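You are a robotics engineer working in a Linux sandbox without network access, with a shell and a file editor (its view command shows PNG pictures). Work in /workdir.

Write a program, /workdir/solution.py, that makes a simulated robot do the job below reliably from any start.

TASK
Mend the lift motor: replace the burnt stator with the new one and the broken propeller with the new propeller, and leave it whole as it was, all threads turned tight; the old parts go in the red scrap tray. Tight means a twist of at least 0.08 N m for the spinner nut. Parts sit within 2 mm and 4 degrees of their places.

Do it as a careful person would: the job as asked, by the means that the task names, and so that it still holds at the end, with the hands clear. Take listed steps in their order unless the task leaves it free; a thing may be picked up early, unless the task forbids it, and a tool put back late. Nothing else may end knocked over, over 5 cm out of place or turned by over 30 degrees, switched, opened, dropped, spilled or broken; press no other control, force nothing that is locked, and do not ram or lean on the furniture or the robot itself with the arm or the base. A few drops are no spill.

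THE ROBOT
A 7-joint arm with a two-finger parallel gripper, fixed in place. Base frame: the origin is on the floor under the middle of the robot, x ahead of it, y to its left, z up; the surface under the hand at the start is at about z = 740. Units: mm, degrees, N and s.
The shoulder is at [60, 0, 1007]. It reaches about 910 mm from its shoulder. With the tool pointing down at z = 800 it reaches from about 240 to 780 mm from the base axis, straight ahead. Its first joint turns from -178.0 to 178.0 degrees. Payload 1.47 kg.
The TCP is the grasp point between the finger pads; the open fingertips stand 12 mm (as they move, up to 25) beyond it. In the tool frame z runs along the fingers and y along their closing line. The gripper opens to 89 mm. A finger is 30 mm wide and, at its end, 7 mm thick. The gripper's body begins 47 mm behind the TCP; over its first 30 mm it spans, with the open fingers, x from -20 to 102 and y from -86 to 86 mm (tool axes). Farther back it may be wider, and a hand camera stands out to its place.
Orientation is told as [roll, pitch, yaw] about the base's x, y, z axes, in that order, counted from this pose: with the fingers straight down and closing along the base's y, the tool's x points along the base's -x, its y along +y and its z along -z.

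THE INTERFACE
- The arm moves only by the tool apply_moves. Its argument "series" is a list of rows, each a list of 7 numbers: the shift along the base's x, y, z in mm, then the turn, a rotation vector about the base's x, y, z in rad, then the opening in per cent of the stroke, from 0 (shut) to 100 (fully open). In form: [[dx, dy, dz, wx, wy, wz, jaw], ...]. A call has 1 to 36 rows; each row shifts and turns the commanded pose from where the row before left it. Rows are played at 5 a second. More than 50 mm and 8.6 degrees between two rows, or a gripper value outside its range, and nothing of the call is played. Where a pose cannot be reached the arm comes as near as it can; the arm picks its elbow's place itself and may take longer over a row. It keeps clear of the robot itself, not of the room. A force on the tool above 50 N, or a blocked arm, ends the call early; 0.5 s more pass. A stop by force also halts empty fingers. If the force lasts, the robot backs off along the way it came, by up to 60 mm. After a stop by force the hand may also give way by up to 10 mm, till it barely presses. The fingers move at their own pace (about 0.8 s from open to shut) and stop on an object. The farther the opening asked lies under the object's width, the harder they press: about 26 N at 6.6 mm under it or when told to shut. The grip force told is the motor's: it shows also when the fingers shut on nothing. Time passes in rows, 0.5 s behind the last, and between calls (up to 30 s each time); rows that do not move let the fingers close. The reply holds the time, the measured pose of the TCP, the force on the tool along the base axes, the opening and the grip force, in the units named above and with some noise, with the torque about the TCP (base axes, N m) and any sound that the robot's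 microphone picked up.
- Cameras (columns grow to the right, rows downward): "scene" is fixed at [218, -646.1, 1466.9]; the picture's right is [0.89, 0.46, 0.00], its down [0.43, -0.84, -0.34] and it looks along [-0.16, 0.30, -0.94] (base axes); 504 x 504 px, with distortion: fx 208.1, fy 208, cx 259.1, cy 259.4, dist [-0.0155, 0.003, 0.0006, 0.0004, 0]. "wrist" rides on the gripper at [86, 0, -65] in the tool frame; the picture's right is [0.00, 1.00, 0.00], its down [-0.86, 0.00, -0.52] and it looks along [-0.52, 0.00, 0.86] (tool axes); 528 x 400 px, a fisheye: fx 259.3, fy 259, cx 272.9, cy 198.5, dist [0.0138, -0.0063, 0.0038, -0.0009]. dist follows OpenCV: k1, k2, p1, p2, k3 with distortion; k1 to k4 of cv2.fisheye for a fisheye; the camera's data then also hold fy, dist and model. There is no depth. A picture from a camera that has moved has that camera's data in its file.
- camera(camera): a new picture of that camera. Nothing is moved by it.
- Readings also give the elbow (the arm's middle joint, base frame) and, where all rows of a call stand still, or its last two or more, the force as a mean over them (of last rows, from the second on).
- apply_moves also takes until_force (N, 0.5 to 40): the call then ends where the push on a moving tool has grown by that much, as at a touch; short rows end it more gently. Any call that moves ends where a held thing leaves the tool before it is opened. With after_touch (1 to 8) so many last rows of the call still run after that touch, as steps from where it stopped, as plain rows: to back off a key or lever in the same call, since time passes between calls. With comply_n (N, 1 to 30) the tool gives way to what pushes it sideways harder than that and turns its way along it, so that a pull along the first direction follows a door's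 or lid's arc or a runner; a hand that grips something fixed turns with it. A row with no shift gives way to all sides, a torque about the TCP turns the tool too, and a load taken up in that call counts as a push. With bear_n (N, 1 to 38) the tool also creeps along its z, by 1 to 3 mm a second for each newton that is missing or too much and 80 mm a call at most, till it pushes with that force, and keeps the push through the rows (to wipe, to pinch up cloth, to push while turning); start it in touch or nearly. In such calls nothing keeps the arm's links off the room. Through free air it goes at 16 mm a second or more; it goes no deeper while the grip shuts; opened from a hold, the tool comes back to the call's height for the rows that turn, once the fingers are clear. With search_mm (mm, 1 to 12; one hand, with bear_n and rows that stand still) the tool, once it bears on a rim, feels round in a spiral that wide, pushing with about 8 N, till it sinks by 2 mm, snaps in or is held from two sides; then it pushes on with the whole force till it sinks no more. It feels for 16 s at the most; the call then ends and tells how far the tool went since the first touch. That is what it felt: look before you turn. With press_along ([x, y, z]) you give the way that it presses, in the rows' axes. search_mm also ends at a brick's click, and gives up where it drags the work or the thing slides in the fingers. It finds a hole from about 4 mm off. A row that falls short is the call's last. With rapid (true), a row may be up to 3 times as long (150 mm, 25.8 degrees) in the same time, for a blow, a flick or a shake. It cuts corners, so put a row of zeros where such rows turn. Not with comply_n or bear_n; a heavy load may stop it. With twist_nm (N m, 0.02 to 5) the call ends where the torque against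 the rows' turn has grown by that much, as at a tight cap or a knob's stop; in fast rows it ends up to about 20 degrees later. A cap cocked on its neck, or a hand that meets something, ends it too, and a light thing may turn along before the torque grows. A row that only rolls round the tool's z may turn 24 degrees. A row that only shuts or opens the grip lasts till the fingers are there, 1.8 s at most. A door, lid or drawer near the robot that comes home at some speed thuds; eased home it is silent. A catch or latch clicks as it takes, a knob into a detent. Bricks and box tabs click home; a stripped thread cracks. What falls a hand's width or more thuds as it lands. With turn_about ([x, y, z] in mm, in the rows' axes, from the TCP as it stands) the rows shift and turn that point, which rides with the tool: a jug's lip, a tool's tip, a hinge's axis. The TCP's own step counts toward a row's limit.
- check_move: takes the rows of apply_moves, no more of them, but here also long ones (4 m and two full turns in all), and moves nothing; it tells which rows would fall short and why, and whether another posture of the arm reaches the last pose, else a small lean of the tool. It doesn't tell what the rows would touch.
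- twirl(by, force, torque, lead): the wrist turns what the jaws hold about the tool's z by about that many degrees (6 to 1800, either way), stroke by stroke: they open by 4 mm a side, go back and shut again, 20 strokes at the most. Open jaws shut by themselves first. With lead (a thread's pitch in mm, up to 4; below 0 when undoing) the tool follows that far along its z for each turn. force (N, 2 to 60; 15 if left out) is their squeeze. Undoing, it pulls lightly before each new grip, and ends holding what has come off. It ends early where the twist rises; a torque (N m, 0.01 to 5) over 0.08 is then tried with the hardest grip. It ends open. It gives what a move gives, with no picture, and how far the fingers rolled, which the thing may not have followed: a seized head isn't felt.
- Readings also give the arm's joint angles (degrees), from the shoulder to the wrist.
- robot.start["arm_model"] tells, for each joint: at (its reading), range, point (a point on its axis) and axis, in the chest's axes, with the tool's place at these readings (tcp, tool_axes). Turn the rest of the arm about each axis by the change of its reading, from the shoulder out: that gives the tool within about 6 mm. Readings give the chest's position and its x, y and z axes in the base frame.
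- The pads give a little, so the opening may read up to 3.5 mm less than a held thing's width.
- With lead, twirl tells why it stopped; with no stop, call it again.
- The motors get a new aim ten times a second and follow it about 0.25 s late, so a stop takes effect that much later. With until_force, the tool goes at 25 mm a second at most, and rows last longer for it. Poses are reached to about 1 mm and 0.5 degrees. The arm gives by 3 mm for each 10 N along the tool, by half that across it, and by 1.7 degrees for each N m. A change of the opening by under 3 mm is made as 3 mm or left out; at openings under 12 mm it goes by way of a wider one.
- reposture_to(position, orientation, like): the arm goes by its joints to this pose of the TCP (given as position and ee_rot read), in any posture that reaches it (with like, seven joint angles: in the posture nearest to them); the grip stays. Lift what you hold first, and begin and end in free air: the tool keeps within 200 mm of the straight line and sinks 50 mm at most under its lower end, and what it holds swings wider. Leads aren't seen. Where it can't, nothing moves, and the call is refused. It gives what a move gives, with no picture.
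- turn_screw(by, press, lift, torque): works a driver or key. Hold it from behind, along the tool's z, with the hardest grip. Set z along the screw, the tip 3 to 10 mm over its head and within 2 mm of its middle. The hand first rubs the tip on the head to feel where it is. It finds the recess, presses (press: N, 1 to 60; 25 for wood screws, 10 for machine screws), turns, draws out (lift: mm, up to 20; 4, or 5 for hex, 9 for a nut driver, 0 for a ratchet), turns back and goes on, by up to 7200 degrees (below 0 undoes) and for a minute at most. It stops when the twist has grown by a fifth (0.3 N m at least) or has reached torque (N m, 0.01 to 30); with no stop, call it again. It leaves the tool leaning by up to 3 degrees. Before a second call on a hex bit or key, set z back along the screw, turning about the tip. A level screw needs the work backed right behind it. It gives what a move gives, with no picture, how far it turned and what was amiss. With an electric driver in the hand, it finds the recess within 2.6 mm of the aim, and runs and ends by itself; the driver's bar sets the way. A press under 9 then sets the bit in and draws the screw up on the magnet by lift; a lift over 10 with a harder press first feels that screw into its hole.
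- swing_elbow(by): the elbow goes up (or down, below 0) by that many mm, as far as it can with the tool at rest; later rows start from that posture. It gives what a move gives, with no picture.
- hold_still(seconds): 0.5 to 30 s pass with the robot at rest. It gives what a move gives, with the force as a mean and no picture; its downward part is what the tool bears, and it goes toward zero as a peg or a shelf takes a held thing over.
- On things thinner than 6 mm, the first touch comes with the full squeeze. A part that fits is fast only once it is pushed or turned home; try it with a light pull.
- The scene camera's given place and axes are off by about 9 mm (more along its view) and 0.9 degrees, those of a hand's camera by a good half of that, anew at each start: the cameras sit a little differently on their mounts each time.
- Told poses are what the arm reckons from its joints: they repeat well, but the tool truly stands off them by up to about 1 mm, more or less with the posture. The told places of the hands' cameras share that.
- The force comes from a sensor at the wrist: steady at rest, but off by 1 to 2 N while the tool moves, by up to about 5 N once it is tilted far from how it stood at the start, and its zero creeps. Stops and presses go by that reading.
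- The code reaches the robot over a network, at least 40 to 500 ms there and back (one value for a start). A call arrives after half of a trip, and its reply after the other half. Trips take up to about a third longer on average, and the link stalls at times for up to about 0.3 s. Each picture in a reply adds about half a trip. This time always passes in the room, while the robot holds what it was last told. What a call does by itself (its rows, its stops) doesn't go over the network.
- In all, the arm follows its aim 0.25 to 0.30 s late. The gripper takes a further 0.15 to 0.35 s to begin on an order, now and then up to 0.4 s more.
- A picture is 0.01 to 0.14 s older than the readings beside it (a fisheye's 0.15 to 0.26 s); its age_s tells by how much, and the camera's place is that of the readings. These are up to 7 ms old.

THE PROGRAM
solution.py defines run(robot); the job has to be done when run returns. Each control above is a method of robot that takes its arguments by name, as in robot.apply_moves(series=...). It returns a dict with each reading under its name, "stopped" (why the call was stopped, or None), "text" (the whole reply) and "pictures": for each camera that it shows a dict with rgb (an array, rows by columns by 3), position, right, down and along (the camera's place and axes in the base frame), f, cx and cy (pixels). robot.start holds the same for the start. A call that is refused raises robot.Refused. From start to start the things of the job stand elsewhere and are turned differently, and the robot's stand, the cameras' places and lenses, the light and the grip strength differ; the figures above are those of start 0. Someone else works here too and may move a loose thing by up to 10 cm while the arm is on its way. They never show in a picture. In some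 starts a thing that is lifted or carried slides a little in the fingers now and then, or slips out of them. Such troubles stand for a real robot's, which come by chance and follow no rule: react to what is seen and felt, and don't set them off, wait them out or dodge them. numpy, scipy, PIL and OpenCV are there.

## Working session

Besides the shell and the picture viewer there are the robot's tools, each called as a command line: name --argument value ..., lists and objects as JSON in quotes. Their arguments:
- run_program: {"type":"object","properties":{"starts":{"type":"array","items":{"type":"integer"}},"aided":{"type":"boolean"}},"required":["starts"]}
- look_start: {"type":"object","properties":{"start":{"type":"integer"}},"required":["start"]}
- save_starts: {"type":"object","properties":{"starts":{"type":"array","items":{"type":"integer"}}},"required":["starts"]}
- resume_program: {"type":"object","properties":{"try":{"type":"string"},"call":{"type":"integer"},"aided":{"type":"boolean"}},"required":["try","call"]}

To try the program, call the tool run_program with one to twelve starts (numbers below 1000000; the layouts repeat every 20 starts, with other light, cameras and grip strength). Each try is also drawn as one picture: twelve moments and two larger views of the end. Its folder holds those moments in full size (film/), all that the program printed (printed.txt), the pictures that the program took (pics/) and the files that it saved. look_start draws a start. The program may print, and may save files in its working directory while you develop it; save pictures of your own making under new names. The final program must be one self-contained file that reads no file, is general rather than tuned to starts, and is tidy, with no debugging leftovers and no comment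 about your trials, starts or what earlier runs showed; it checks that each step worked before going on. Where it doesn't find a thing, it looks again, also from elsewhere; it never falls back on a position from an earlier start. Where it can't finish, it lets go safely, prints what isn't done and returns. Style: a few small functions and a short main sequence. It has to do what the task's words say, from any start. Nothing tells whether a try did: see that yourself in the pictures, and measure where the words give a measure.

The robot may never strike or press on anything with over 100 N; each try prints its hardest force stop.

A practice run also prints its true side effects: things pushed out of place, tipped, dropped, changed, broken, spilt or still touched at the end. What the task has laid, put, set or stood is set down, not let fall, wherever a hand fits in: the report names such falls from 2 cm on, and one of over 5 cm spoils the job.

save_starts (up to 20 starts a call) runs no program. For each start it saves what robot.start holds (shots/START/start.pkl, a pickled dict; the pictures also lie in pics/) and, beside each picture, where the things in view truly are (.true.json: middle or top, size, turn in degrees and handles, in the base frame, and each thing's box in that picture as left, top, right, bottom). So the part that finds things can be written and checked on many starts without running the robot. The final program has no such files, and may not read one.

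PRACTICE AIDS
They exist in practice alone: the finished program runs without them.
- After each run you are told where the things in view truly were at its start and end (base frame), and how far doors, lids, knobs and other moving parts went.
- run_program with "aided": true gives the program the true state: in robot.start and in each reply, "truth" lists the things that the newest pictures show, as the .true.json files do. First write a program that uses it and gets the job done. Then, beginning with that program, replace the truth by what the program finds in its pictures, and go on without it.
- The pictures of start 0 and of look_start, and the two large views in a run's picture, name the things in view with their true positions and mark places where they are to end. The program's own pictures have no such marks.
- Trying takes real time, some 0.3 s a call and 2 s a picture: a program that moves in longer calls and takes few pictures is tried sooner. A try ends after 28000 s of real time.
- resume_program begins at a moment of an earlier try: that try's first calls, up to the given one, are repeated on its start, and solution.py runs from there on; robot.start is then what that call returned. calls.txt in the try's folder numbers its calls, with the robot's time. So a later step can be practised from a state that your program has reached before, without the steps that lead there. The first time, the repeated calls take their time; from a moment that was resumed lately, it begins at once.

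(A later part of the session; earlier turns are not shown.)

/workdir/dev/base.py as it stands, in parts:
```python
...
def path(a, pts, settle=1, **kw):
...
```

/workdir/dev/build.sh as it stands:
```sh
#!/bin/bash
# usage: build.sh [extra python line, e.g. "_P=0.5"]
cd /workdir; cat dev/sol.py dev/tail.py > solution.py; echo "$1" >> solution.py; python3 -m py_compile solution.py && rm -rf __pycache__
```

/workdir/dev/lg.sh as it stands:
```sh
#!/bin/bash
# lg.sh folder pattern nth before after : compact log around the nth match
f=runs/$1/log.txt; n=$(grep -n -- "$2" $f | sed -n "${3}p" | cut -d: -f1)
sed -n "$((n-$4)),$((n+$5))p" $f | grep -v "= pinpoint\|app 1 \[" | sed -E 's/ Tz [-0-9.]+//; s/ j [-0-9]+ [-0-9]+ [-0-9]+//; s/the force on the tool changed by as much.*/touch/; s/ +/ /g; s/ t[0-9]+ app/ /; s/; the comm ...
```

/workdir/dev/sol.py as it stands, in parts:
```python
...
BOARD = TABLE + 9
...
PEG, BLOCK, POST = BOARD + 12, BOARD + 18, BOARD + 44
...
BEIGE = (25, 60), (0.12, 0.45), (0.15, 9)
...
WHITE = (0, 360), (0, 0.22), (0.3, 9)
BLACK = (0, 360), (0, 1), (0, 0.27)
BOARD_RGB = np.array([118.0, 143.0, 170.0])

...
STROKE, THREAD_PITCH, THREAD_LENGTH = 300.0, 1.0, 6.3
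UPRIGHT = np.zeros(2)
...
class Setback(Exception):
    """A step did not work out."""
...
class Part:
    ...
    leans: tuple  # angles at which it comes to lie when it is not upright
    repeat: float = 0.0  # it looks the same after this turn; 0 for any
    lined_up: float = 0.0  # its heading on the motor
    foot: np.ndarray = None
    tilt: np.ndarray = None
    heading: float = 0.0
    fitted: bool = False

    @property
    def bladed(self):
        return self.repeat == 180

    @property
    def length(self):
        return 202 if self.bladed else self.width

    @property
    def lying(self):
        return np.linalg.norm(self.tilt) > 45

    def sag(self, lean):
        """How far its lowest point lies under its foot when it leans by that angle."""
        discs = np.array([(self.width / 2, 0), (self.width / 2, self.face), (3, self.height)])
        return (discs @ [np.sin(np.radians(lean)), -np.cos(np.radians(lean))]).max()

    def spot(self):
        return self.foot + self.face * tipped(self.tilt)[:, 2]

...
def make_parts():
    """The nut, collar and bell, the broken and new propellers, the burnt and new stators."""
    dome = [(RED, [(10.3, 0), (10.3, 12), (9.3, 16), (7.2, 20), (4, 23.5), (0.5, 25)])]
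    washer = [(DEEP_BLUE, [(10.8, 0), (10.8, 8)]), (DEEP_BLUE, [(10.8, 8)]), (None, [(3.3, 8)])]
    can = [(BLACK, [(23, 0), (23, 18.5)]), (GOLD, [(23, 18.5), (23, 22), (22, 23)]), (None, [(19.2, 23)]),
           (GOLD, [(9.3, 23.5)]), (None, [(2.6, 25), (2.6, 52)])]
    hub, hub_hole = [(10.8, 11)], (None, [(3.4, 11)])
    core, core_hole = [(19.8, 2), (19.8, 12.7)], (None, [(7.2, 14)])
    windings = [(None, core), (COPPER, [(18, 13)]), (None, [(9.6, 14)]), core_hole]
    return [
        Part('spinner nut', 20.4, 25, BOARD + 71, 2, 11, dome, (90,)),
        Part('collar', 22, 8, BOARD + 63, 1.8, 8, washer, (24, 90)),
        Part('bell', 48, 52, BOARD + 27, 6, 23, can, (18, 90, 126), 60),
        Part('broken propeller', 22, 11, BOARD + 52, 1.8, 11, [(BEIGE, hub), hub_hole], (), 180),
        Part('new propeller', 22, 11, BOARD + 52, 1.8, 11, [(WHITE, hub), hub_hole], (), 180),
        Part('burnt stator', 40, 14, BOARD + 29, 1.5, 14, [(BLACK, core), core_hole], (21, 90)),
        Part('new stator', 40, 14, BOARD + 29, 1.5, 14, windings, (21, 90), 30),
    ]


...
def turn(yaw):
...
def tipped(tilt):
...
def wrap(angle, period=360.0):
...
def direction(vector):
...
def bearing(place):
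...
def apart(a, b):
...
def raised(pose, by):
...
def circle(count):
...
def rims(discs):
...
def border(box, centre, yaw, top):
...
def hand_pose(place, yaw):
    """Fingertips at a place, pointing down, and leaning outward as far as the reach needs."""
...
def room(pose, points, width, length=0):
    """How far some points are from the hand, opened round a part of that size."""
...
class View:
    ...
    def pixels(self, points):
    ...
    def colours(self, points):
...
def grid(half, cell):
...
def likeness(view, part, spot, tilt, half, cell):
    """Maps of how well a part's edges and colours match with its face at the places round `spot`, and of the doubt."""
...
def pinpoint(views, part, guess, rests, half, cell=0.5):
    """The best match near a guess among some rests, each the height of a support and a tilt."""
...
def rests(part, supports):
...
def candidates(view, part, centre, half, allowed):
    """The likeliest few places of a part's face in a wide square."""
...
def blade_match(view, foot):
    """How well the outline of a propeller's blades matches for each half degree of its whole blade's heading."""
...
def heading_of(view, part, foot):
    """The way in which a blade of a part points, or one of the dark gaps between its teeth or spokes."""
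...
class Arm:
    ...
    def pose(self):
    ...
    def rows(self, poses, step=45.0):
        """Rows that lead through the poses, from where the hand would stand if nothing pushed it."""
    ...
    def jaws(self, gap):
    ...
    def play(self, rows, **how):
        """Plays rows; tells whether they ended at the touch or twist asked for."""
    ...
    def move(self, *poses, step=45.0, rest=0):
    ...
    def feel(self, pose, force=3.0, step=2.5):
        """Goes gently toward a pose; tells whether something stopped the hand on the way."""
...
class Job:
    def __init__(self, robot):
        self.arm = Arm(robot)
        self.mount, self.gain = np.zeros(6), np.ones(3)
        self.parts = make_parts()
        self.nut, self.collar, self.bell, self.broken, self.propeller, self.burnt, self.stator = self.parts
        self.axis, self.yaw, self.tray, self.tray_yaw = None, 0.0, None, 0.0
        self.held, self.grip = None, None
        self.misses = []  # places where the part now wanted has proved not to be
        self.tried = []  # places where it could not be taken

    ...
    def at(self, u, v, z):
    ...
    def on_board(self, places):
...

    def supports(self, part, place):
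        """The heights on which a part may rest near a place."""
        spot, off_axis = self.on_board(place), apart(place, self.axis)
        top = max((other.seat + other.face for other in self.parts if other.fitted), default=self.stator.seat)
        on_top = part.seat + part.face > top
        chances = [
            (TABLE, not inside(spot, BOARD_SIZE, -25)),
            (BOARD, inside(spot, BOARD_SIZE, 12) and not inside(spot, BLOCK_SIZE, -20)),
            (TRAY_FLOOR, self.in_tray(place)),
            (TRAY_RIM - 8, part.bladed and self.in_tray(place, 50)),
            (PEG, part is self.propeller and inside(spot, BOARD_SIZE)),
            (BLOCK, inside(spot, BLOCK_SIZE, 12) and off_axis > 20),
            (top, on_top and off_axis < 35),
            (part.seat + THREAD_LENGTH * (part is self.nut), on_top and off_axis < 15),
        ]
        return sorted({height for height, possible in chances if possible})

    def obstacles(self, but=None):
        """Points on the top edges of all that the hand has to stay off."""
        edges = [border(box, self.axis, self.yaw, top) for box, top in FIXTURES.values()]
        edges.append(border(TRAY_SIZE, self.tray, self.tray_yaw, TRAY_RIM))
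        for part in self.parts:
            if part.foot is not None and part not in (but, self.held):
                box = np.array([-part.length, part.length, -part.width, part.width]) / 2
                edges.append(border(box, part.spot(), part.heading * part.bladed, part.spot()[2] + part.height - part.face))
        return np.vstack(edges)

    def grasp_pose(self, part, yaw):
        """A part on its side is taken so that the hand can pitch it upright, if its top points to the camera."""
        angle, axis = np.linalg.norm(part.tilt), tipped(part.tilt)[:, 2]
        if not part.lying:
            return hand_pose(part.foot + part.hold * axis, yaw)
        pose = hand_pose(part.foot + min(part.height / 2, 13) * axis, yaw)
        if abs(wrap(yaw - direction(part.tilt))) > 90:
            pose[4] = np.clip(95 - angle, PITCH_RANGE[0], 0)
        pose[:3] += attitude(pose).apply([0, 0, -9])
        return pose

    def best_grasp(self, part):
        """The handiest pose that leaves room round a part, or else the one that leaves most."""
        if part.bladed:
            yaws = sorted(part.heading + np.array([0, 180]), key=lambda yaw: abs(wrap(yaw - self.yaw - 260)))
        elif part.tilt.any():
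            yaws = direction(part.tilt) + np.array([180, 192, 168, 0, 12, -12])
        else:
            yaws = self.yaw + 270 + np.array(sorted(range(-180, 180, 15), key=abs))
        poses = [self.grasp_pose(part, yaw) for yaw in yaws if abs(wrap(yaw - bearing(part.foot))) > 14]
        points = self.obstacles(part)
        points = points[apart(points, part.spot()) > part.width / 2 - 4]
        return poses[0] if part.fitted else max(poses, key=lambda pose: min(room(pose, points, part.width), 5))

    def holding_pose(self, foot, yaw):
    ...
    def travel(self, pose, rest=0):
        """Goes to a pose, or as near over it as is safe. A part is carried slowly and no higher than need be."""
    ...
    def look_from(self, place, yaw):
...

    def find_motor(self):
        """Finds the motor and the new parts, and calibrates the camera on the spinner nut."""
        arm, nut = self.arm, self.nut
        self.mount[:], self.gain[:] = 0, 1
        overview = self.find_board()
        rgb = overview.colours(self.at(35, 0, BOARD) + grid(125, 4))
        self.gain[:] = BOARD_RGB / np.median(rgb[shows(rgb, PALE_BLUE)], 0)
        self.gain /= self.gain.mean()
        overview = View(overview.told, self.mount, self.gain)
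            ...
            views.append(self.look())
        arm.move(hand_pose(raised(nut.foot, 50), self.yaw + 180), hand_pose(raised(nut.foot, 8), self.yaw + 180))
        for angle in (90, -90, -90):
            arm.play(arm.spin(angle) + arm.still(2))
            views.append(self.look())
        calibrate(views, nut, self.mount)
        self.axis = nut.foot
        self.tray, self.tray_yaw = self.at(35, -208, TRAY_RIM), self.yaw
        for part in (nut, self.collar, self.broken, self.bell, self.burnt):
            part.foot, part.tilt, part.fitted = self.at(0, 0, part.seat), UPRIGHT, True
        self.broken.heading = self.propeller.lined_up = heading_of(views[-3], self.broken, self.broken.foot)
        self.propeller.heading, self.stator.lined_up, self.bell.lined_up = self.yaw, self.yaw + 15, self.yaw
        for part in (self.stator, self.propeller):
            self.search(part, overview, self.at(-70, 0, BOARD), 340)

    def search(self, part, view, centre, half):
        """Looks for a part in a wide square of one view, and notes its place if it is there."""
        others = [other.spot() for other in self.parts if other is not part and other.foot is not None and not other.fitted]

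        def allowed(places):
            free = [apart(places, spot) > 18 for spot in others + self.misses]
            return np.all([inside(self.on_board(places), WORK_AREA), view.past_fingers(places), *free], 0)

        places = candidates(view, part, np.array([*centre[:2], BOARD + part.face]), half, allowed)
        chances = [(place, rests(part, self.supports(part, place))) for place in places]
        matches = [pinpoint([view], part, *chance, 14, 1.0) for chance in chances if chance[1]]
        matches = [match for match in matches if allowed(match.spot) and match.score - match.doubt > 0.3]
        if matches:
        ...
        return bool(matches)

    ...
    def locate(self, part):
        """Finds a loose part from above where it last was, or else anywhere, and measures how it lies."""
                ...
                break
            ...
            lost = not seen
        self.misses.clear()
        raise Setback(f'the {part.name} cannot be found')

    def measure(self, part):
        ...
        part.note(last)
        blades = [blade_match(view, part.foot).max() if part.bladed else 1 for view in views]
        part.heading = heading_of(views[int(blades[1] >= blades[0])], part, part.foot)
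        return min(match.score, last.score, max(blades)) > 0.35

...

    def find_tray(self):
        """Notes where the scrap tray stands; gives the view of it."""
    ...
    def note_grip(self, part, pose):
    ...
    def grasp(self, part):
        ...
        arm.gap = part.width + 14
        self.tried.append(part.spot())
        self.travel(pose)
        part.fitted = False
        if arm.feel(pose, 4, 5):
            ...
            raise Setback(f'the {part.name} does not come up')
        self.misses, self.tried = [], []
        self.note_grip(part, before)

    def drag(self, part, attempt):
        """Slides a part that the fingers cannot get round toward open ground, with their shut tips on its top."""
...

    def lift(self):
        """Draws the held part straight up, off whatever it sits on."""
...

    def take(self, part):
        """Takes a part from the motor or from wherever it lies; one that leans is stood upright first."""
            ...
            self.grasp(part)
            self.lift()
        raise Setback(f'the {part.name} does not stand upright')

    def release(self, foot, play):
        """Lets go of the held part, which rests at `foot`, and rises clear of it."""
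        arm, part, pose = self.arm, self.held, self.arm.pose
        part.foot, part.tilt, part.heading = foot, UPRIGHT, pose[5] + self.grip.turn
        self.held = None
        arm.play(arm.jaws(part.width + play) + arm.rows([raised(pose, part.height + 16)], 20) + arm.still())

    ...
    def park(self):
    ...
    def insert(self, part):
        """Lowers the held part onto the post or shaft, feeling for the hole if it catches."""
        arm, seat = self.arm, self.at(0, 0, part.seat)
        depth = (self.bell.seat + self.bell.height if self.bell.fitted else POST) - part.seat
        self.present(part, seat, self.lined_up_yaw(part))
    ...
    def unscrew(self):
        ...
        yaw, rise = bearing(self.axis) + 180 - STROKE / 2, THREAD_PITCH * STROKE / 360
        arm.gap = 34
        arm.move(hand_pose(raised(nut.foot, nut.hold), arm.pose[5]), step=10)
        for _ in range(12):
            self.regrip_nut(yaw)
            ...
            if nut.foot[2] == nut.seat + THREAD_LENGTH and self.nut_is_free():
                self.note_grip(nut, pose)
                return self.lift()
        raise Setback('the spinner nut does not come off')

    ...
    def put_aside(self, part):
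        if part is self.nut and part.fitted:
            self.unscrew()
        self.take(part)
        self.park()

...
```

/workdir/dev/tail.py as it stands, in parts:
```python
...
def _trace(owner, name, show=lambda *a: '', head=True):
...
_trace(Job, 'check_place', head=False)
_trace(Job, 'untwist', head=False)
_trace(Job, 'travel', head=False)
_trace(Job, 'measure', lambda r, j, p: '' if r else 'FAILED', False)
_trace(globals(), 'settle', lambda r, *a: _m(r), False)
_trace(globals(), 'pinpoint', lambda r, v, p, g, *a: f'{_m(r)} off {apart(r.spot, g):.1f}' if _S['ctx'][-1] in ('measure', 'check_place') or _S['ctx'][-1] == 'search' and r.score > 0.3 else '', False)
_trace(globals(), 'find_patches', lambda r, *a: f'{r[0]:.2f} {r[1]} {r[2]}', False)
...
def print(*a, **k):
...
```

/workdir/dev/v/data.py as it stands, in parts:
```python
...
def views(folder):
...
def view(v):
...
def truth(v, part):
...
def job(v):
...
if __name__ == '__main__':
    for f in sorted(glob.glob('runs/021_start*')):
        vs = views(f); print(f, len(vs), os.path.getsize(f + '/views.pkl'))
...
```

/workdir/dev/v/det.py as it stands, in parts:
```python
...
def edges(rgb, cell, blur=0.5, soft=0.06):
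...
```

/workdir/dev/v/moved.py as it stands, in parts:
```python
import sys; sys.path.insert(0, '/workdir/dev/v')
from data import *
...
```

```bash
cd /workdir; for k in 2 4 5; do dev/lg.sh 026_start19 "met something" $k 4 0 | grep -v "^>\|PRINT" | cut -c1-160; done; echo; dev/lg.sh 026_start2 "does not come up" 1 12 0 | grep -v "^>\|PRINT\|settle"| cut -c1-160; grep -n -A7 "^  55 t" runs/026_start2/log.txt | cut -c1-150 | tr -s ' '; echo;  dev/lg.sh 026_start4 "is not in the fingers" 1 9 0 | cut -c1-160; python3 dev/v/crop.py 70 280 4 026_start19:198:collar 026_start2:52:nut 026_start10:156:broken 026_start4:315:broken
```

```text
 = locate spinner nut [ 384.1 -494. 759.2] mid [ 375. -502.6 759.2] tilt [-65.8 -61.5] head 0.0 TRUE [374.0, -503.0, 759.0] foot 745.0 yaw -47.0 tilt 90
 74  3 [ 375.5 -502.2 869.5] [ 0.3 0.1 31. ] F [-0.1 -0.3 0.4] gap 34.7 
 75  19 until=4 [ 375.1 -502.6 785.7] [ 0.1 0.1 31. ] F [-0.1 0.1 0.7] gap 34.7 row 19: touch
 = locate collar [ 383.4 -507.3 749. ] mid [ 383.4 -507.3 753. ] tilt [0. 0.] head 0.0 TRUE [383.0, -507.0, 753.0] foot 749.0 yaw -157.0 tilt 180
 190  3 [ 383.4 -507. 814.1] [ 0.3 0. -15.2] F [-0.6 -0.1 0.5] gap 36.0 
 191  8 until=4 [ 383.2 -507.5 793.5] [ 0.2 -0.1 -15.2] F [0. 0.1 1.1] gap 35.6 row 6: touch
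 = locate collar [ 383.4 -507.7 749. ] mid [ 383.4 -507.7 753. ] tilt [0. 0.] head 0.0 TRUE [383.0, -507.0, 753.0] foot 749.0 yaw -157.0 tilt 180
 210  3 [ 383.6 -507.8 814.9] [ 0.2 -0.1 -15.1] F [-0.4 -0.5 0. ] gap 36.0 
 211  8 until=4 [ 384. -506.8 793.6] [ -0.4 -0.1 -15. ] F [-0.4 0.4 1.8] gap 36.0 row 6: touch

 53 camera TRUE [363.0, -535.0, 761.0] foot 749.0 yaw 90.0 tilt 0
 = locate spinner nut [ 363.3 -535.6 749. ] mid [ 363.3 -535.6 761.5] tilt [0. 0.] head 0.0 TRUE [363.0, -535.0, 761.0] foot 749.0 yaw 90.0 tilt 0
 54  3 [ 363.9 -535.8 817.5] [ -0.1 0.1 -16. ] F [-0.2 0.1 -0.2] gap 34.4 
 55  9 until=4 [ 362.6 -535.8 776.8] [ 0.3 -0.2 -16. ] F [ 0. -0.3 -0.3] gap 34.4 
 60  4 until=6 [ 359.9 -537.7 781.1] [ 0. 0.2 -16.4] F [-0.8 -1.5 0. ] gap 20.0 row 4: touch
84: 55 t133 app 9 until=4 [ 362.6 -535.8 776.8] [ 0.3 -0.2 -16. ] F [ 0. -0.3 -0.3] Tz 0.0 gap 34.4 j -21 19 124 
85- 56 t134 app 1 [ 362.5 -535.7 776.9] [ 0.3 -0.2 -16. ] F [ 0. -0.2 -0.4] Tz 0.0 gap 34.4 j -21 19 124 
86- 57 t135 app 1 [ 363. -536.4 776.7] [ 0.3 -0.2 -16. ] F [ 0.1 0. -0.3] Tz 0.0 gap 34.4 j -21 19 124 
87- 58 t136 app 1 [ 363.3 -536.2 776.6] [ 0.2 -0.2 -16.1] F [-1. -1. -0.5] Tz -0.04 gap 34.4 j -21 19 124 
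88- 59 t137 app 1 [ 359.9 -540.2 777.8] [ -0.4 -0.1 -16.6] F [-2.4 -4.5 -0.3] Tz -0.12 gap 20.0 j -21 19 124 
89- 60 t139 app 4 until=6 [ 359.9 -537.7 781.1] [ 0. 0.2 -16.4] F [-0.8 -1.5 0. ] Tz -0.01 gap 20.0 j -20 17 125 row 4: the force on the tool c
90-PRINT Setback: the spinner nut does not come up
91-> recover

 = locate broken propeller [483.5 -62.7 743.6] mid [482. -61.8 748.8] tilt [-16.2 9.7] head 57.5 TRUE [490.0, -49.0, 749.0] foot 738.0 yaw -124.0 tilt 19
> grasp broken propeller
 317  4 [483.2 -62.2 807.3] [-0.2 0.2 57.7] F [ 0.3 -0.3 0.3] gap 36.0 
 318  8 until=4 [483.4 -61.3 773.6] [-0.1 0.2 57.2] F [0.3 0.1 1.3] gap 36.0 row 8: touch
PRINT Setback: the broken propeller is not in the fingers
```

View /tmp/a.png

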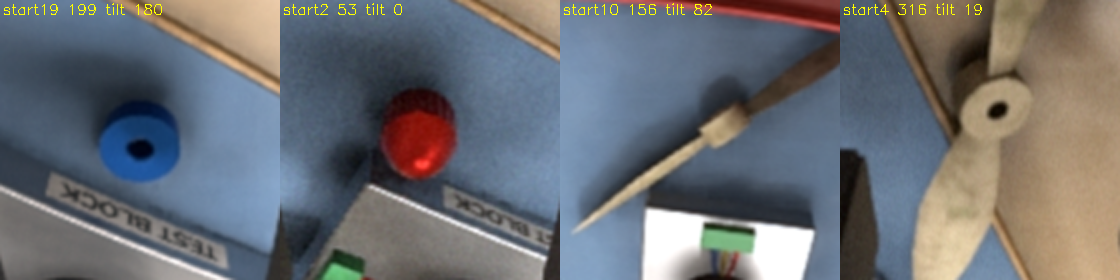

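```bash
cd /workdir; cat > dev/v/t_edge.py <<'EOF'
import sys; sys.path.insert(0, '/workdir/dev/v')
from data import *
from sol import *
import dataclasses
np.set_printoptions(precision=1, suppress=True, linewidth=200)
P = make_parts(); hole = (None, [(3.4, 11)])
def variants(p):
    c = p.pieces[0][0]
    return [dataclasses.replace(p, leans=(90,)), dataclasses.replace(p, leans=(90,), pieces=[(c, [(10.8, 0), (10.8, 11)]), (c, [(10.8, 11)]), hole])]
# on edge
vs = [v for v in views('runs/026_start10') if v['n'] >= 152 and v['n'] < 200]
hub = np.array([337.5, -655, 760])
for v in vs:
    V = view(v); px = V.pixels(hub)
    if np.linalg.norm(V.eye - hub) > 260 or not (20 < px[1] < 230): continue
    out = []
    for p in variants(P[3]):
        m = pinpoint([V], p, hub, rests(p, [749]), 14, 1.0); out.append(f'{m.score:.2f} d{m.doubt:.2f} {m.spot} {m.tilt}')
    print(v['n'], round(np.linalg.norm(V.eye - hub)), *out, f'blade {blade_match(V, hub - [0,0,5.5]).max():.2f}')
# upright
R = []
for f in sorted(glob.glob('runs/021_start*')):
    for v in views(f):
        if v['part'] == 'new propeller' and 'measure' in v['ctx']:
            t = truth(v, P[4]); V = view(v)
            R.append([pinpoint([V], p, np.array(t['centre']), [(761, UPRIGHT)], 4).score for p in variants(P[4])] + [pinpoint([V], p, np.array(t['centre']), rests(p, [761, 749])[1:17], 8, 1).score for p in variants(P[4])])
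print(np.percentile(R, [0, 50, 100], axis=0) * 100)
# bare post
for pieces in ([(BLACK, [(22, 0), (22, 4)]), (None, [(6.5, 4), (6.5, 26)]), (None, [(6.5, 26)]), (None, [(2.8, 26)])], [(BLACK, [(22, 0), (22, 4)]), (None, [(6.5, 4), (6.5, 26)])], [(BLACK, [(21, 0), (21, 3)]), (None, [(6.5, 4), (6.5, 26)])], [(BLACK, [(23, 0), (23, 3)]), (None, [(6.5, 4), (6.5, 26)])]):
    base = Part('base', 44, 26, BLOCK, 0, 26, pieces, ()); R = []
    for f in sorted(glob.glob('runs/02[145]_start*')):
        for v in views(f):
            if v['part'] in ('new stator', 'burnt stator') and v['axis'] is not None and 'find_motor' not in v['ctx'] and 'insert' not in v['ctx']:
                V = view(v); px = V.pixels(v['axis'] - [0, 0, 30]); t = v['truth']
                busy = any('centre' in x and 'block' not in k and 'board' not in k and apart(np.array(x['centre']), v['axis']) < 30 for k, x in t.items())
                if not busy and 60 < px[1] < 210 and 120 < px[0] < 420 and np.linalg.norm(V.eye - v['axis']) < 260:
                    m = pinpoint([V], base, v['axis'], [(BLOCK, UPRIGHT)], 12); R.append([m.score * 100, apart(m.spot, v['axis'])])
    print(len(R), np.percentile(R, [0, 10, 50, 90, 100], axis=0).T.tolist() and np.percentile(R, [0, 10, 50, 90, 100], axis=0).T)
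EOF
python3 dev/v/t_edge.py; grep -h -A1 "camera" runs/02[15]_start*/log.txt | grep -c pinpoint; for p in "new stator" "bell" "new propeller" "collar" "spinner nut"; do echo -n "$p: "; grep -h "= pinpoint $p" runs/02[15]_start*/log.txt | awk -v p="$p" '{for(i=1;i<=NF;i++) if($i=="on") z=$(i+1); if((p=="new stator"&&z==778)||(p=="bell"&&z==776)||(p=="new propeller"&&z==801)||(p=="collar"&&z==812)||(p=="spinner nut"&&z==820)) printf "%s ", $NF}'; echo; done
```

```text
152 200 0.59 d0.44 [ 337.5 -660.7  760. ] [ 0. 90.] 0.70 d0.28 [ 338.  -648.8  760. ] [ 0. 90.] blade 0.19
156 235 0.44 d0.35 [ 341.3 -660.7  760. ] [-34.4  83.1] 0.56 d0.22 [ 338.1 -647.8  760. ] [ 0. 90.] blade 0.36
158 253 0.60 d0.31 [ 336.  -648.2  760. ] [ 0. 90.] 0.53 d0.26 [ 336.4 -648.3  760. ] [ 0. 90.] blade 0.41
172 233 0.45 d0.37 [ 337.5 -660.   760. ] [ 0. 90.] 0.61 d0.17 [ 337.8 -648.   760. ] [ 0. 90.] blade 0.36
174 159 0.43 d0.34 [ 337.6 -659.9  760. ] [ 0. 90.] 0.49 d0.23 [ 337.3 -647.7  760. ] [ 0. 90.] blade 0.41
176 140 0.48 d0.22 [ 336.9 -661.5  760. ] [ 0. 90.] 0.60 d0.13 [ 337.7 -648.   760. ] [ 0. 90.] blade 0.46
194 200 0.69 d0.42 [ 337.3 -659.9  760. ] [ 0. 90.] 0.67 d0.25 [ 337.6 -647.2  760. ] [ 0. 90.] blade 0.17
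379
new stator: 5.6 0.7 0.8 2.3 0.2 10.3 5.2 9.3 0.1 0.3 17.0 0.2 0.5 0.1 0.6 14.6 10.8 0.5 0.3 0.6 
bell: 14.0 0.7 13.9 0.5 6.8 0.2 12.2 0.4 12.8 0.6 0.3 7.2 0.5 7.2 0.4 12.6 0.2 0.3 0.3 14.2 0.4 0.5 
new propeller: 0.7 1.0 0.1 0.4 0.8 0.8 0.6 0.4 0.5 0.4 0.9 
collar: 0.4 0.5 0.6 0.3 0.4 0.9 0.5 0.6 0.1 0.4 0.6 
spinner nut: 0.5 0.3 0.2 0.3 0.1 0.1 0.1 0.2 0.1 0.3 0.6 Traceback (most recent call last):
  File "/workdir/dev/v/t_edge.py", line 27, in <module>
    print(np.percentile(R, [0, 50, 100], axis=0) * 100)
          ~~~~~~~~~~~~~^^^^^^^^^^^^^^^^^^^^^^^^^
    return _quantile_unchecked(
        a, q, axis, out, overwrite_input, method, keepdims, weights)
    return _ureduce(a,
                    func=_quantile_ureduce_func,
    ...<5 lines>...
                    overwrite_input=overwrite_input,
                    method=method)
    r = func(a, **kwargs)
    result = _quantile(arr,
                       quantiles=q,
    ...<2 lines>...
                       out=out,
                       weights=wgt)
    slices_having_nans = np.isnan(arr[-1, ...])
                                  ~~~^^^^^^^^^
IndexError: index -1 is out of bounds for axis 0 with size 0
```

```bash
cd /workdir; sed -i "s#runs/021_start\*#runs/02[45]_start*#; s#^vs = \[v for v in views('runs/026_start10').*#vs = []#" dev/v/t_edge.py; python3 dev/v/t_edge.py 2>&1 | tail -20
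```

```text
[[-21.3   5.1   6.9  27.5]
 [ 77.1  66.8  52.2  48.3]
 [ 87.8  80.4  69.5  59.7]]
26 [[20.9 23.  26.  30.3 84.5]
 [ 0.4  0.4  0.7  0.8  0.9]]
26 [[28.  29.3 32.2 35.3 84.9]
 [ 0.3  0.4  0.6  0.8  1.3]]
26 [[21.  22.1 23.8 27.7 77.4]
 [ 0.4  0.5  0.6  0.8  2.9]]
26 [[ 4.5  9.1 19.1 24.2 79.1]
 [ 0.4  0.5  0.6  0.8  1.5]]
```

```bash
cd /workdir; python3 - <<'EOF'
p='dev/sol.py'; s=open(p).read()
def rep(a,b,n=1):
    global s
    assert s.count(a)==n,(s.count(a),a)
    s=s.replace(a,b)
rep('''BLACK = (0, 360), (0, 1), (0, 0.27)
''','''DARK = (0, 360), (0, 0.4), (0, 0.42)
BLACK = (0, 360), (0, 1), (0, 0.27)
''')
rep('''    def sag(self, lean):
        """How far its lowest point lies under its foot when it leans by that angle."""
        discs = np.array([(self.width / 2, 0), (self.width / 2, self.face), (3, self.height)])
        return (discs @ [np.sin(np.radians(lean)), -np.cos(np.radians(lean))]).max()
''','''    @property
    def discs(self):
        return np.array([(self.width / 2, 0), (self.width / 2, self.face), (3, self.height)])

    def sag(self, lean):
        """How far its lowest point lies under its foot when it leans by that angle."""
        return (self.discs @ [np.sin(np.radians(lean)), -np.cos(np.radians(lean))]).max()

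    def outline(self):
        blades = [border((-self.length / 2, self.length / 2, -12, 12), [0, 0], self.heading, 9)] * self.bladed
        return np.vstack([rims(self.discs), *blades]) @ tipped(self.tilt).T + self.foot
''')
rep('''    """The nut, collar and bell, the broken and new propellers, the burnt and new stators."""''',
'''    """The nut, collar and bell, the broken and new propellers, the burnt and new stators, and the motor's base."""''')
rep('''    hub, hub_hole = [(10.8, 11)], (None, [(3.4, 11)])
''','''    old_hub, new_hub = ([(colour, [(10.8, 0), (10.8, 11)]), (colour, [(10.8, 11)]), (None, [(3.4, 11)])] for colour in (BEIGE, WHITE))
''')
rep("[(BEIGE, hub), hub_hole], (), 180)","old_hub, (90,), 180)")
rep("[(WHITE, hub), hub_hole], (), 180)","new_hub, (90,), 180)")
rep('''windings, (21, 90), 30),
''','''windings, (21, 90), 30),
        Part('base', 13, 26, BLOCK, 0, 26, [(DARK, [(22, 0), (22, 4)]), (None, [(6.5, 4), (6.5, 26)])], ()),
''')
rep('''        self.parts = make_parts()
''','''        *self.parts, self.base = make_parts()
''')
rep('''        for part in self.parts:
            if part.foot is not None and part not in (but, self.held):
                box = np.array([-part.length, part.length, -part.width, part.width]) / 2
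                edges.append(border(box, part.spot(), part.heading * part.bladed, part.spot()[2] + part.height - part.face))
        return np.vstack(edges)
''','''        return np.vstack(edges + [part.outline() for part in self.parts if part.foot is not None and part not in (but, self.held)])
''')
rep('''            (part.seat + THREAD_LENGTH * (part is self.nut), on_top and off_axis < 15),
''','''            (part.seat + THREAD_LENGTH * (part is self.nut), on_top and off_axis < 15),
            (self.spindle_top() - 7, on_top and off_axis < 15),
''')
rep('''    def supports(self, part, place):''','''    def spindle_top(self):
        return self.bell.seat + self.bell.height if self.bell.fitted else POST

    def supports(self, part, place):''')
rep("depth = (self.bell.seat + self.bell.height if self.bell.fitted else POST) - part.seat","depth = self.spindle_top() - part.seat")
rep('''        points = self.obstacles(part)
        points = points[apart(points, part.spot()) > part.width / 2 - 4]
        return poses[0] if part.fitted else max(poses, key=lambda pose: min(room(pose, points, part.width), 5))
''','''        points = self.around(part)
        return poses[0] if part.fitted else max(poses, key=lambda pose: min(room(pose, points, part.width), 5))
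''')
rep('''    def grasp_pose(self, part, yaw):''','''    def around(self, part):
        """The obstacles beside a part, without what it sits on."""
        points = self.obstacles(part)
        return points[apart(points, part.spot()) > part.width / 2 - 4]

    def grasp_pose(self, part, yaw):''')
rep("        for part in (nut, self.collar, self.broken, self.bell, self.burnt):","        for part in (nut, self.collar, self.broken, self.bell, self.burnt, self.base):")
rep('''        places = candidates(view, part, np.array([*centre[:2], BOARD + part.face]), half, allowed)
''','''        places = *candidates(view, part, np.array([*centre[:2], BOARD + part.face]), half, allowed), self.axis
''')
rep('''        self.misses.clear()
        raise''','''        self.misses, self.tried = [], []
        raise''')
rep('''        blades = [blade_match(view, part.foot).max() if part.bladed else 1 for view in views]
        part.heading = heading_of(views[int(blades[1] >= blades[0])], part, part.foot)
''','''        blades = [blade_match(view, part.foot).max() if part.bladed and not part.lying else 1 for view in views]
        part.heading = direction(part.tilt) + 90 if part.lying else heading_of(views[int(blades[1] >= blades[0])], part, part.foot)
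''')
rep('''    def find_tray(self):''','''    def sight_motor(self):
        """Looks at the motor's top part, and follows it if the block has been shifted."""
        stack = [part for part in (self.base, *self.parts) if part.fitted]
        top = max(stack[1:] or stack, key=lambda part: part.seat + part.face)
        match = pinpoint([self.look_from(top.spot(), self.yaw + 270)], top, self.axis, [(top.foot[2], UPRIGHT)], 14)
        if match.score > 0.45 and apart(match.spot, self.axis) > 1.3:
            self.axis = match.spot
            for part in stack:
                part.foot = self.at(0, 0, part.foot[2])

    def find_tray(self):''')
a=s.index("    def drag(self, part, attempt):"); b=s.index("    def lift(self):")
s=s[:a]+'''    def stroke(self, part, heading, points):
        """The best way to push a part in some direction with the shut fingers: its merit, and its first and last pose."""
        own, way = part.outline(), turn(heading)[:, 0]
        middle = np.array([*own.mean(0)[:2], own[:, 2].min() + (13 if part.lying else 3)])
        gain = np.mean([min(apart(points, middle + far * way).min(), 45) for far in (12, 24, 36)])
        strokes = []
        for along in (0, 50, -50) if part.bladed else (0,):
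            aim = middle + along * turn(part.heading)[:, 0]
            ahead, beside, _ = ((own - aim) @ turn(heading)).T
            start = aim + way * (ahead[abs(beside) < 16].min() - 19)
            for yaw in heading + np.array([90, -90, 0, 180]):
                poses = [hand_pose(start + far * way, yaw) for far in (0, 25, 50)]
                if abs(wrap(yaw - bearing(start))) > 20:
                    strokes.append((gain + 20 * min(*(room(pose, points, -14) for pose in poses), 2), poses[0], poses[-1]))
        return max(strokes, key=lambda stroke: stroke[0])

    def nudge(self, part, attempt):
        """Pushes a part that the fingers cannot get round toward open ground, another way at each attempt."""
        arm, points = self.arm, self.obstacles(part)
        strokes = [self.stroke(part, self.yaw + angle, points) for angle in range(0, 360, 30)]
        _, start, end = sorted(strokes, key=lambda stroke: -stroke[0])[attempt]
        arm.gap = 0
        self.travel(start)
        if arm.feel(start):
            arm.move(raised(arm.pose, 1.5))
        end[2] = start[2] = arm.pose[2]
        arm.feel(end, 4, 4)
        back = arm.pose + 0.08 * (start - end)
        arm.move(back, raised(back, 50), step=20)

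'''+s[b:]
a=s.index("    def take(self, part):"); b=s.index("    def release(self")
s=s[:a]+'''    def pick(self, part):
        """Makes one attempt on a part: grasps it, or by turns nudges it if it is hard to get at."""
        on_axis = apart(part.foot, self.axis) < 5
        attempt = sum(apart(spot, part.spot()) < 5 for spot in self.tried)
        cramped = part.bladed and part.lying or room(self.best_grasp(part), self.around(part), part.width) < -0.5
        self.tried.append(part.spot())
        if part is self.nut and on_axis and not part.lying and part.foot[2] >= part.seat:
            self.unscrew()
        elif on_axis and not part.lying or (attempt + cramped) % 2 == 0:
            self.grasp(part)
        else:
            self.nudge(part, attempt // 2)
        if attempt > 4:
            self.misses.append(part.spot())

    def take(self, part):
        """Takes a part from the motor or from wherever it lies; one that leans is stood upright first."""
        for _ in range(6):
            if self.held:
                self.park()
            if not part.fitted:
                self.locate(part)
            self.pick(part)
            if self.held:
                self.misses, self.tried = [], []
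                self.lift()
                if not part.tilt.any():
                    return
        raise Setback(f'the {part.name} cannot be taken upright')

'''+s[b:]
rep('''        self.tried.append(part.spot())
        self.travel(pose)
''','''        self.travel(pose)
''')
rep('''        self.misses, self.tried = [], []
        self.note_grip(part, before)
''','''        self.note_grip(part, before)
''')
rep('''        arm.gap = 34
        arm.move(hand_pose(raised(nut.foot, nut.hold), arm.pose[5]), step=10)
''','''        arm.gap, nut.foot = 34, self.at(0, 0, nut.foot[2])
        arm.move(hand_pose(raised(nut.foot, nut.hold), arm.pose[5]), step=10)
''')
rep('''                self.note_grip(nut, pose)
                return self.lift()
''','''                return self.note_grip(nut, pose)
''')
rep('''        if part is self.nut and part.fitted:
            self.unscrew()
        self.take(part)
''','''        self.take(part)
''')
rep('''            self.lift()
            return self.park()
        if part:
            part.foot, part.tilt, self.held = np.array([*arm.pose[:2], BOARD]), UPRIGHT, None
        arm.play(arm.jaws(max(arm.gap, arm.now['finger_gap'] + 10)) + arm.rows([raised(arm.pose, 40)], 20))
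''','''            self.lift()
            self.park()
        else:
            if part:
                part.foot, part.tilt, self.held = np.array([*arm.pose[:2], BOARD]), UPRIGHT, None
            arm.play(arm.jaws(max(arm.gap, arm.now['finger_gap'] + 10)) + arm.rows([raised(arm.pose, 40)], 20))
        if self.base.fitted:
            self.sight_motor()
''')
open(p,'w').write(s)
p='dev/tail.py'; s=open(p).read()
s=s.replace("'drag', ","'nudge', ").replace("_trace(Job, 'untwist', head=False)","_trace(Job, 'untwist', head=False)\n_trace(Job, 'sight_motor', lambda r, j: f'{j.axis}', False)").replace("in ('measure', 'check_place')","in ('measure', 'check_place', 'sight_motor')")
open(p,'w').write(s)
EOF
sed -i 's/^P = make_parts(); /P = make_parts()[:7]; /; s/(BLACK, \[(2/(DARK, [(2/g; s#runs/02\[45\]_start\*#runs/025_start1*#' dev/v/t_edge.py; python3 dev/v/t_edge.py 2>&1 | tail -8 | head -4; grep -n "def unscrew" -A15 dev/sol.py | head -5
```

```text
26 [[20.9 23.  26.6 33.4 84.5]
 [ 0.4  0.4  0.7  0.8  0.9]]
26 [[28.  29.3 32.5 38.2 84.9]
 [ 0.3  0.4  0.6  0.8  1.3]]
934:    def unscrew(self):
935-        arm, nut = self.arm, self.nut
936-        yaw, rise = bearing(self.axis) + 180 - STROKE / 2, THREAD_PITCH * STROKE / 360
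937-        arm.gap, nut.foot = 34, self.at(0, 0, nut.foot[2])
938-        arm.move(hand_pose(raised(nut.foot, nut.hold), arm.pose[5]), step=10)
```

```bash
cd /workdir; cat > dev/v/t_base.py <<'EOF'
import sys; sys.path.insert(0, '/workdir/dev/v')
from data import *
from sol import *
np.set_printoptions(precision=2, suppress=True, linewidth=200)
base = make_parts()[7]; L = []
for f in sorted(glob.glob('runs/02[145]_start*')):
    for v in views(f):
        if v['part'] in ('new stator', 'burnt stator') and v['axis'] is not None and 'find_motor' not in v['ctx'] and 'insert' not in v['ctx']:
            V = view(v); px = V.pixels(v['axis'] - [0, 0, 30]); t = v['truth']
            busy = any('centre' in x and 'block' not in k and 'board' not in k and apart(np.array(x['centre']), v['axis']) < 30 for k, x in t.items())
            if not busy and 60 < px[1] < 210 and 120 < px[0] < 420 and np.linalg.norm(V.eye - v['axis']) < 260:
                spot = np.array([*v['axis'][:2], POST])
                e = likeness(V, base, spot, UPRIGHT, 1, 0.5)[:, 2, 2]
                ring = V.colours(np.c_[spot[:2] + 18 * circle(24), np.full(24, 770)][None])
                hsv = np.median(cv2.cvtColor(ring / 255, cv2.COLOR_RGB2HSV)[0], 0)
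                if len(L) % 3 == 0: print(f[5:], v['n'], e, hsv)
                L.append(cv2.resize(np.clip(V.colours(spot + grid(50, 0.5))[..., ::-1], 0, 255).astype(np.uint8), (160, 160)))
cv2.imwrite('/tmp/a.png', np.hstack(L[::4]))
EOF
python3 dev/v/t_base.py
```

```text
021_start19 86 [0.78 0.71 0.11] [162.26   0.03   0.38]
021_start19 108 [0.65 0.   0.03] [15.89  0.03  0.55]
021_start19 144 [0.7  0.   0.02] [15.45  0.03  0.54]
021_start19 173 [0.69 0.   0.02] [14.64  0.03  0.53]
021_start19 203 [0.65 0.   0.02] [14.26  0.03  0.57]
021_start19 235 [0.69 0.   0.03] [14.12  0.03  0.54]
021_start19 263 [0.67 0.   0.03] [12.71  0.03  0.53]
021_start19 293 [0.72 0.   0.03] [15.05  0.03  0.51]
021_start19 326 [0.71 0.   0.02] [14.79  0.03  0.51]
```

View /tmp/a.png

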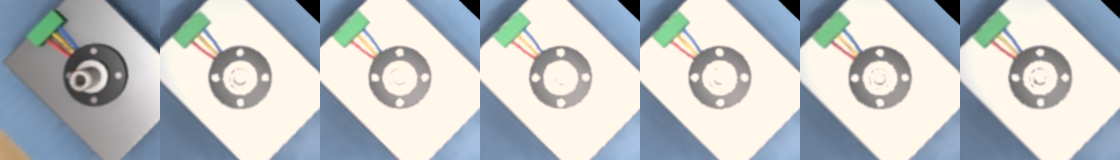

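```bash
cd /workdir; sed -i 's/^DARK = (0, 360), (0, 0.4), (0, 0.42)/GREY = (0, 360), (0, 0.3), (0, 0.7)/; s/\[(DARK, /[(GREY, /' dev/sol.py; sed -i 's/(DARK,/(GREY,/g' dev/v/t_edge.py; python3 dev/v/t_edge.py 2>&1 | tail -6 | head -2; cat > dev/v/t_nudge.py <<'EOF'
import sys, time; sys.path.insert(0, '/workdir/dev/v')
from data import *
from sol import *
np.set_printoptions(precision=0, suppress=True, linewidth=200)
for f, n, k, foot, tilt, head in [('026_start19', 199, 1, [383.4, -507.3, 749], [0, 0], 0), ('026_start19', 70, 0, [384.1, -494, 759.2], [-65.8, -61.5], 0), ('026_start2', 53, 0, [363.3, -535.6, 749], [0, 0], 0),
        ('026_start10', 156, 3, [337.5, -659, 760], [0, 90], 180), ('026_start4', 316, 3, [483.5, -62.7, 743.6], [-16.2, 9.7], 57.5), ('026_start12', 150, 3, [403.2, -551.2, 749], [0, 0], 2), ('025_start19', 118, 3, [408.5, -608.1, 749], [0, 0], 329.5), ('025_start12', 88, 3, [423.8, -527, 770.2], [-8.5, -2.5], 11)]:
    v = min((v for v in views('runs/' + f) if v['n'] >= n), key=lambda v: v['n']); j = job(v)
    for p in [j.burnt, j.bell, j.broken, j.collar][:4 - (k > 0) - (k > 1)]: p.foot, p.tilt, p.fitted, p.heading = j.at(0, 0, p.seat), UPRIGHT, True, j.yaw + 98
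    p = j.parts[k]; p.foot, p.tilt, p.heading = np.array(foot, float), np.array(tilt, float), head
    t0 = time.time(); pts = j.obstacles(p)
    S = sorted([j.stroke(p, j.yaw + a, pts) for a in range(0, 360, 30)], key=lambda s: -s[0])
    print(p.name, j.on_board(p.spot())[:2], 'head', round(head - j.yaw), f'room {room(j.best_grasp(p), j.around(p), p.width):.1f} {time.time() - t0:.1f}s', *[f'| {s[0]:.0f} {j.on_board(s[1][:3])[:2]}>{j.on_board(s[2][:3])[:2]}' for s in S[:3]])
EOF
python3 dev/v/t_nudge.py
```

```text
26 [[68.  69.3 72.2 75.3 84.9]
 [ 0.3  0.4  0.6  0.8  1.3]]
collar [-63. -13.] head 45 room -1.6 0.0s | 55 [-63. -43.]>[-63.   7.] | 47 [-63.  17.]>[-63. -33.] | -78 [-78.  13.]>[-53. -30.]
spinner nut [-72. -14.] head 45 room -12.4 0.0s | 63 [-72. -47.]>[-72.   3.] | 63 [-72.  16.]>[-72. -34.] | 58 [-89.  15.]>[-64. -28.]
spinner nut [-56. -48.] head 46 room -2.4 0.0s | -53 [-70. -23.]>[-45. -66.] | -78 [-41. -73.]>[-66. -30.] | -149 [-30. -63.]>[-74. -38.]
broken propeller [  5. -95.] head 225 room 3.2 0.1s | 80 [-14. -85.]>[  29. -110.] | 80 [ 70. -60.]>[ 27. -85.] | 80 [-28. -97.]>[ 22. -97.]
broken propeller [-112.  -35.] head 58 room -11.6 0.0s | 76 [-111.  -93.]>[-155.  -68.] | 68 [-51.  69.]>[-76.  26.] | 68 [-118. -112.]>[-143.  -69.]
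broken propeller [ 32. -80.] head 47 room -4.2 0.0s | 80 [-19. -86.]>[   6. -129.] | 79 [67.  9.]>[ 67. -41.] | 78 [-32. -99.]>[  12. -124.]
broken propeller [ 26. -66.] head 374 room -15.9 0.0s | 73 [ 75. -19.]>[ 75. -69.] | 66 [100.  -9.]>[ 75. -53.] | 57 [130.  -7.]>[ 87. -32.]
broken propeller [ 29. -50.] head 56 room -5.1 0.0s | 58 [58. 53.]>[58.  3.] | 52 [-42. -91.]>[  8. -91.] | 51 [89. 54.]>[64. 11.]
```

```bash
cd /workdir; python3 - <<'EOF'
p='dev/sol.py'; s=open(p).read()
def rep(a,b,n=1):
    global s
    assert s.count(a)==n,(s.count(a),a)
    s=s.replace(a,b)
rep('''        strokes = []
        for along in (0, 50, -50) if part.bladed else (0,):
            aim = middle + along * turn(part.heading)[:, 0]
''','''        aside, strokes = 50 * turn(part.heading)[:, 0] if part.bladed else 7 * turn(heading)[:, 1], []
        for aim in (middle, middle + aside, middle - aside):
''')
open(p,'w').write(s)
EOF
python3 dev/v/t_nudge.py | head -3; dev/build.sh "_P=1; _SEED=2; _TIMES=3; _STOP=4; TRIES=13"
```

```text
collar [-63. -13.] head 45 room -1.6 0.1s | 61 [-70. -43.]>[-70.   7.] | 61 [-70.  17.]>[-70. -33.] | 6 [-84.  10.]>[-59. -34.]
spinner nut [-72. -14.] head 45 room -12.4 0.1s | 63 [-72. -47.]>[-72.   3.] | 63 [-72.  16.]>[-72. -34.] | 58 [-94. -39.]>[-69.   4.]
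spinner nut [-56. -48.] head 46 room -2.4 0.1s | 36 [-76. -26.]>[-51. -69.] | 7 [-47. -77.]>[-72. -33.] | -51 [-84. -39.]>[-41. -64.]
```

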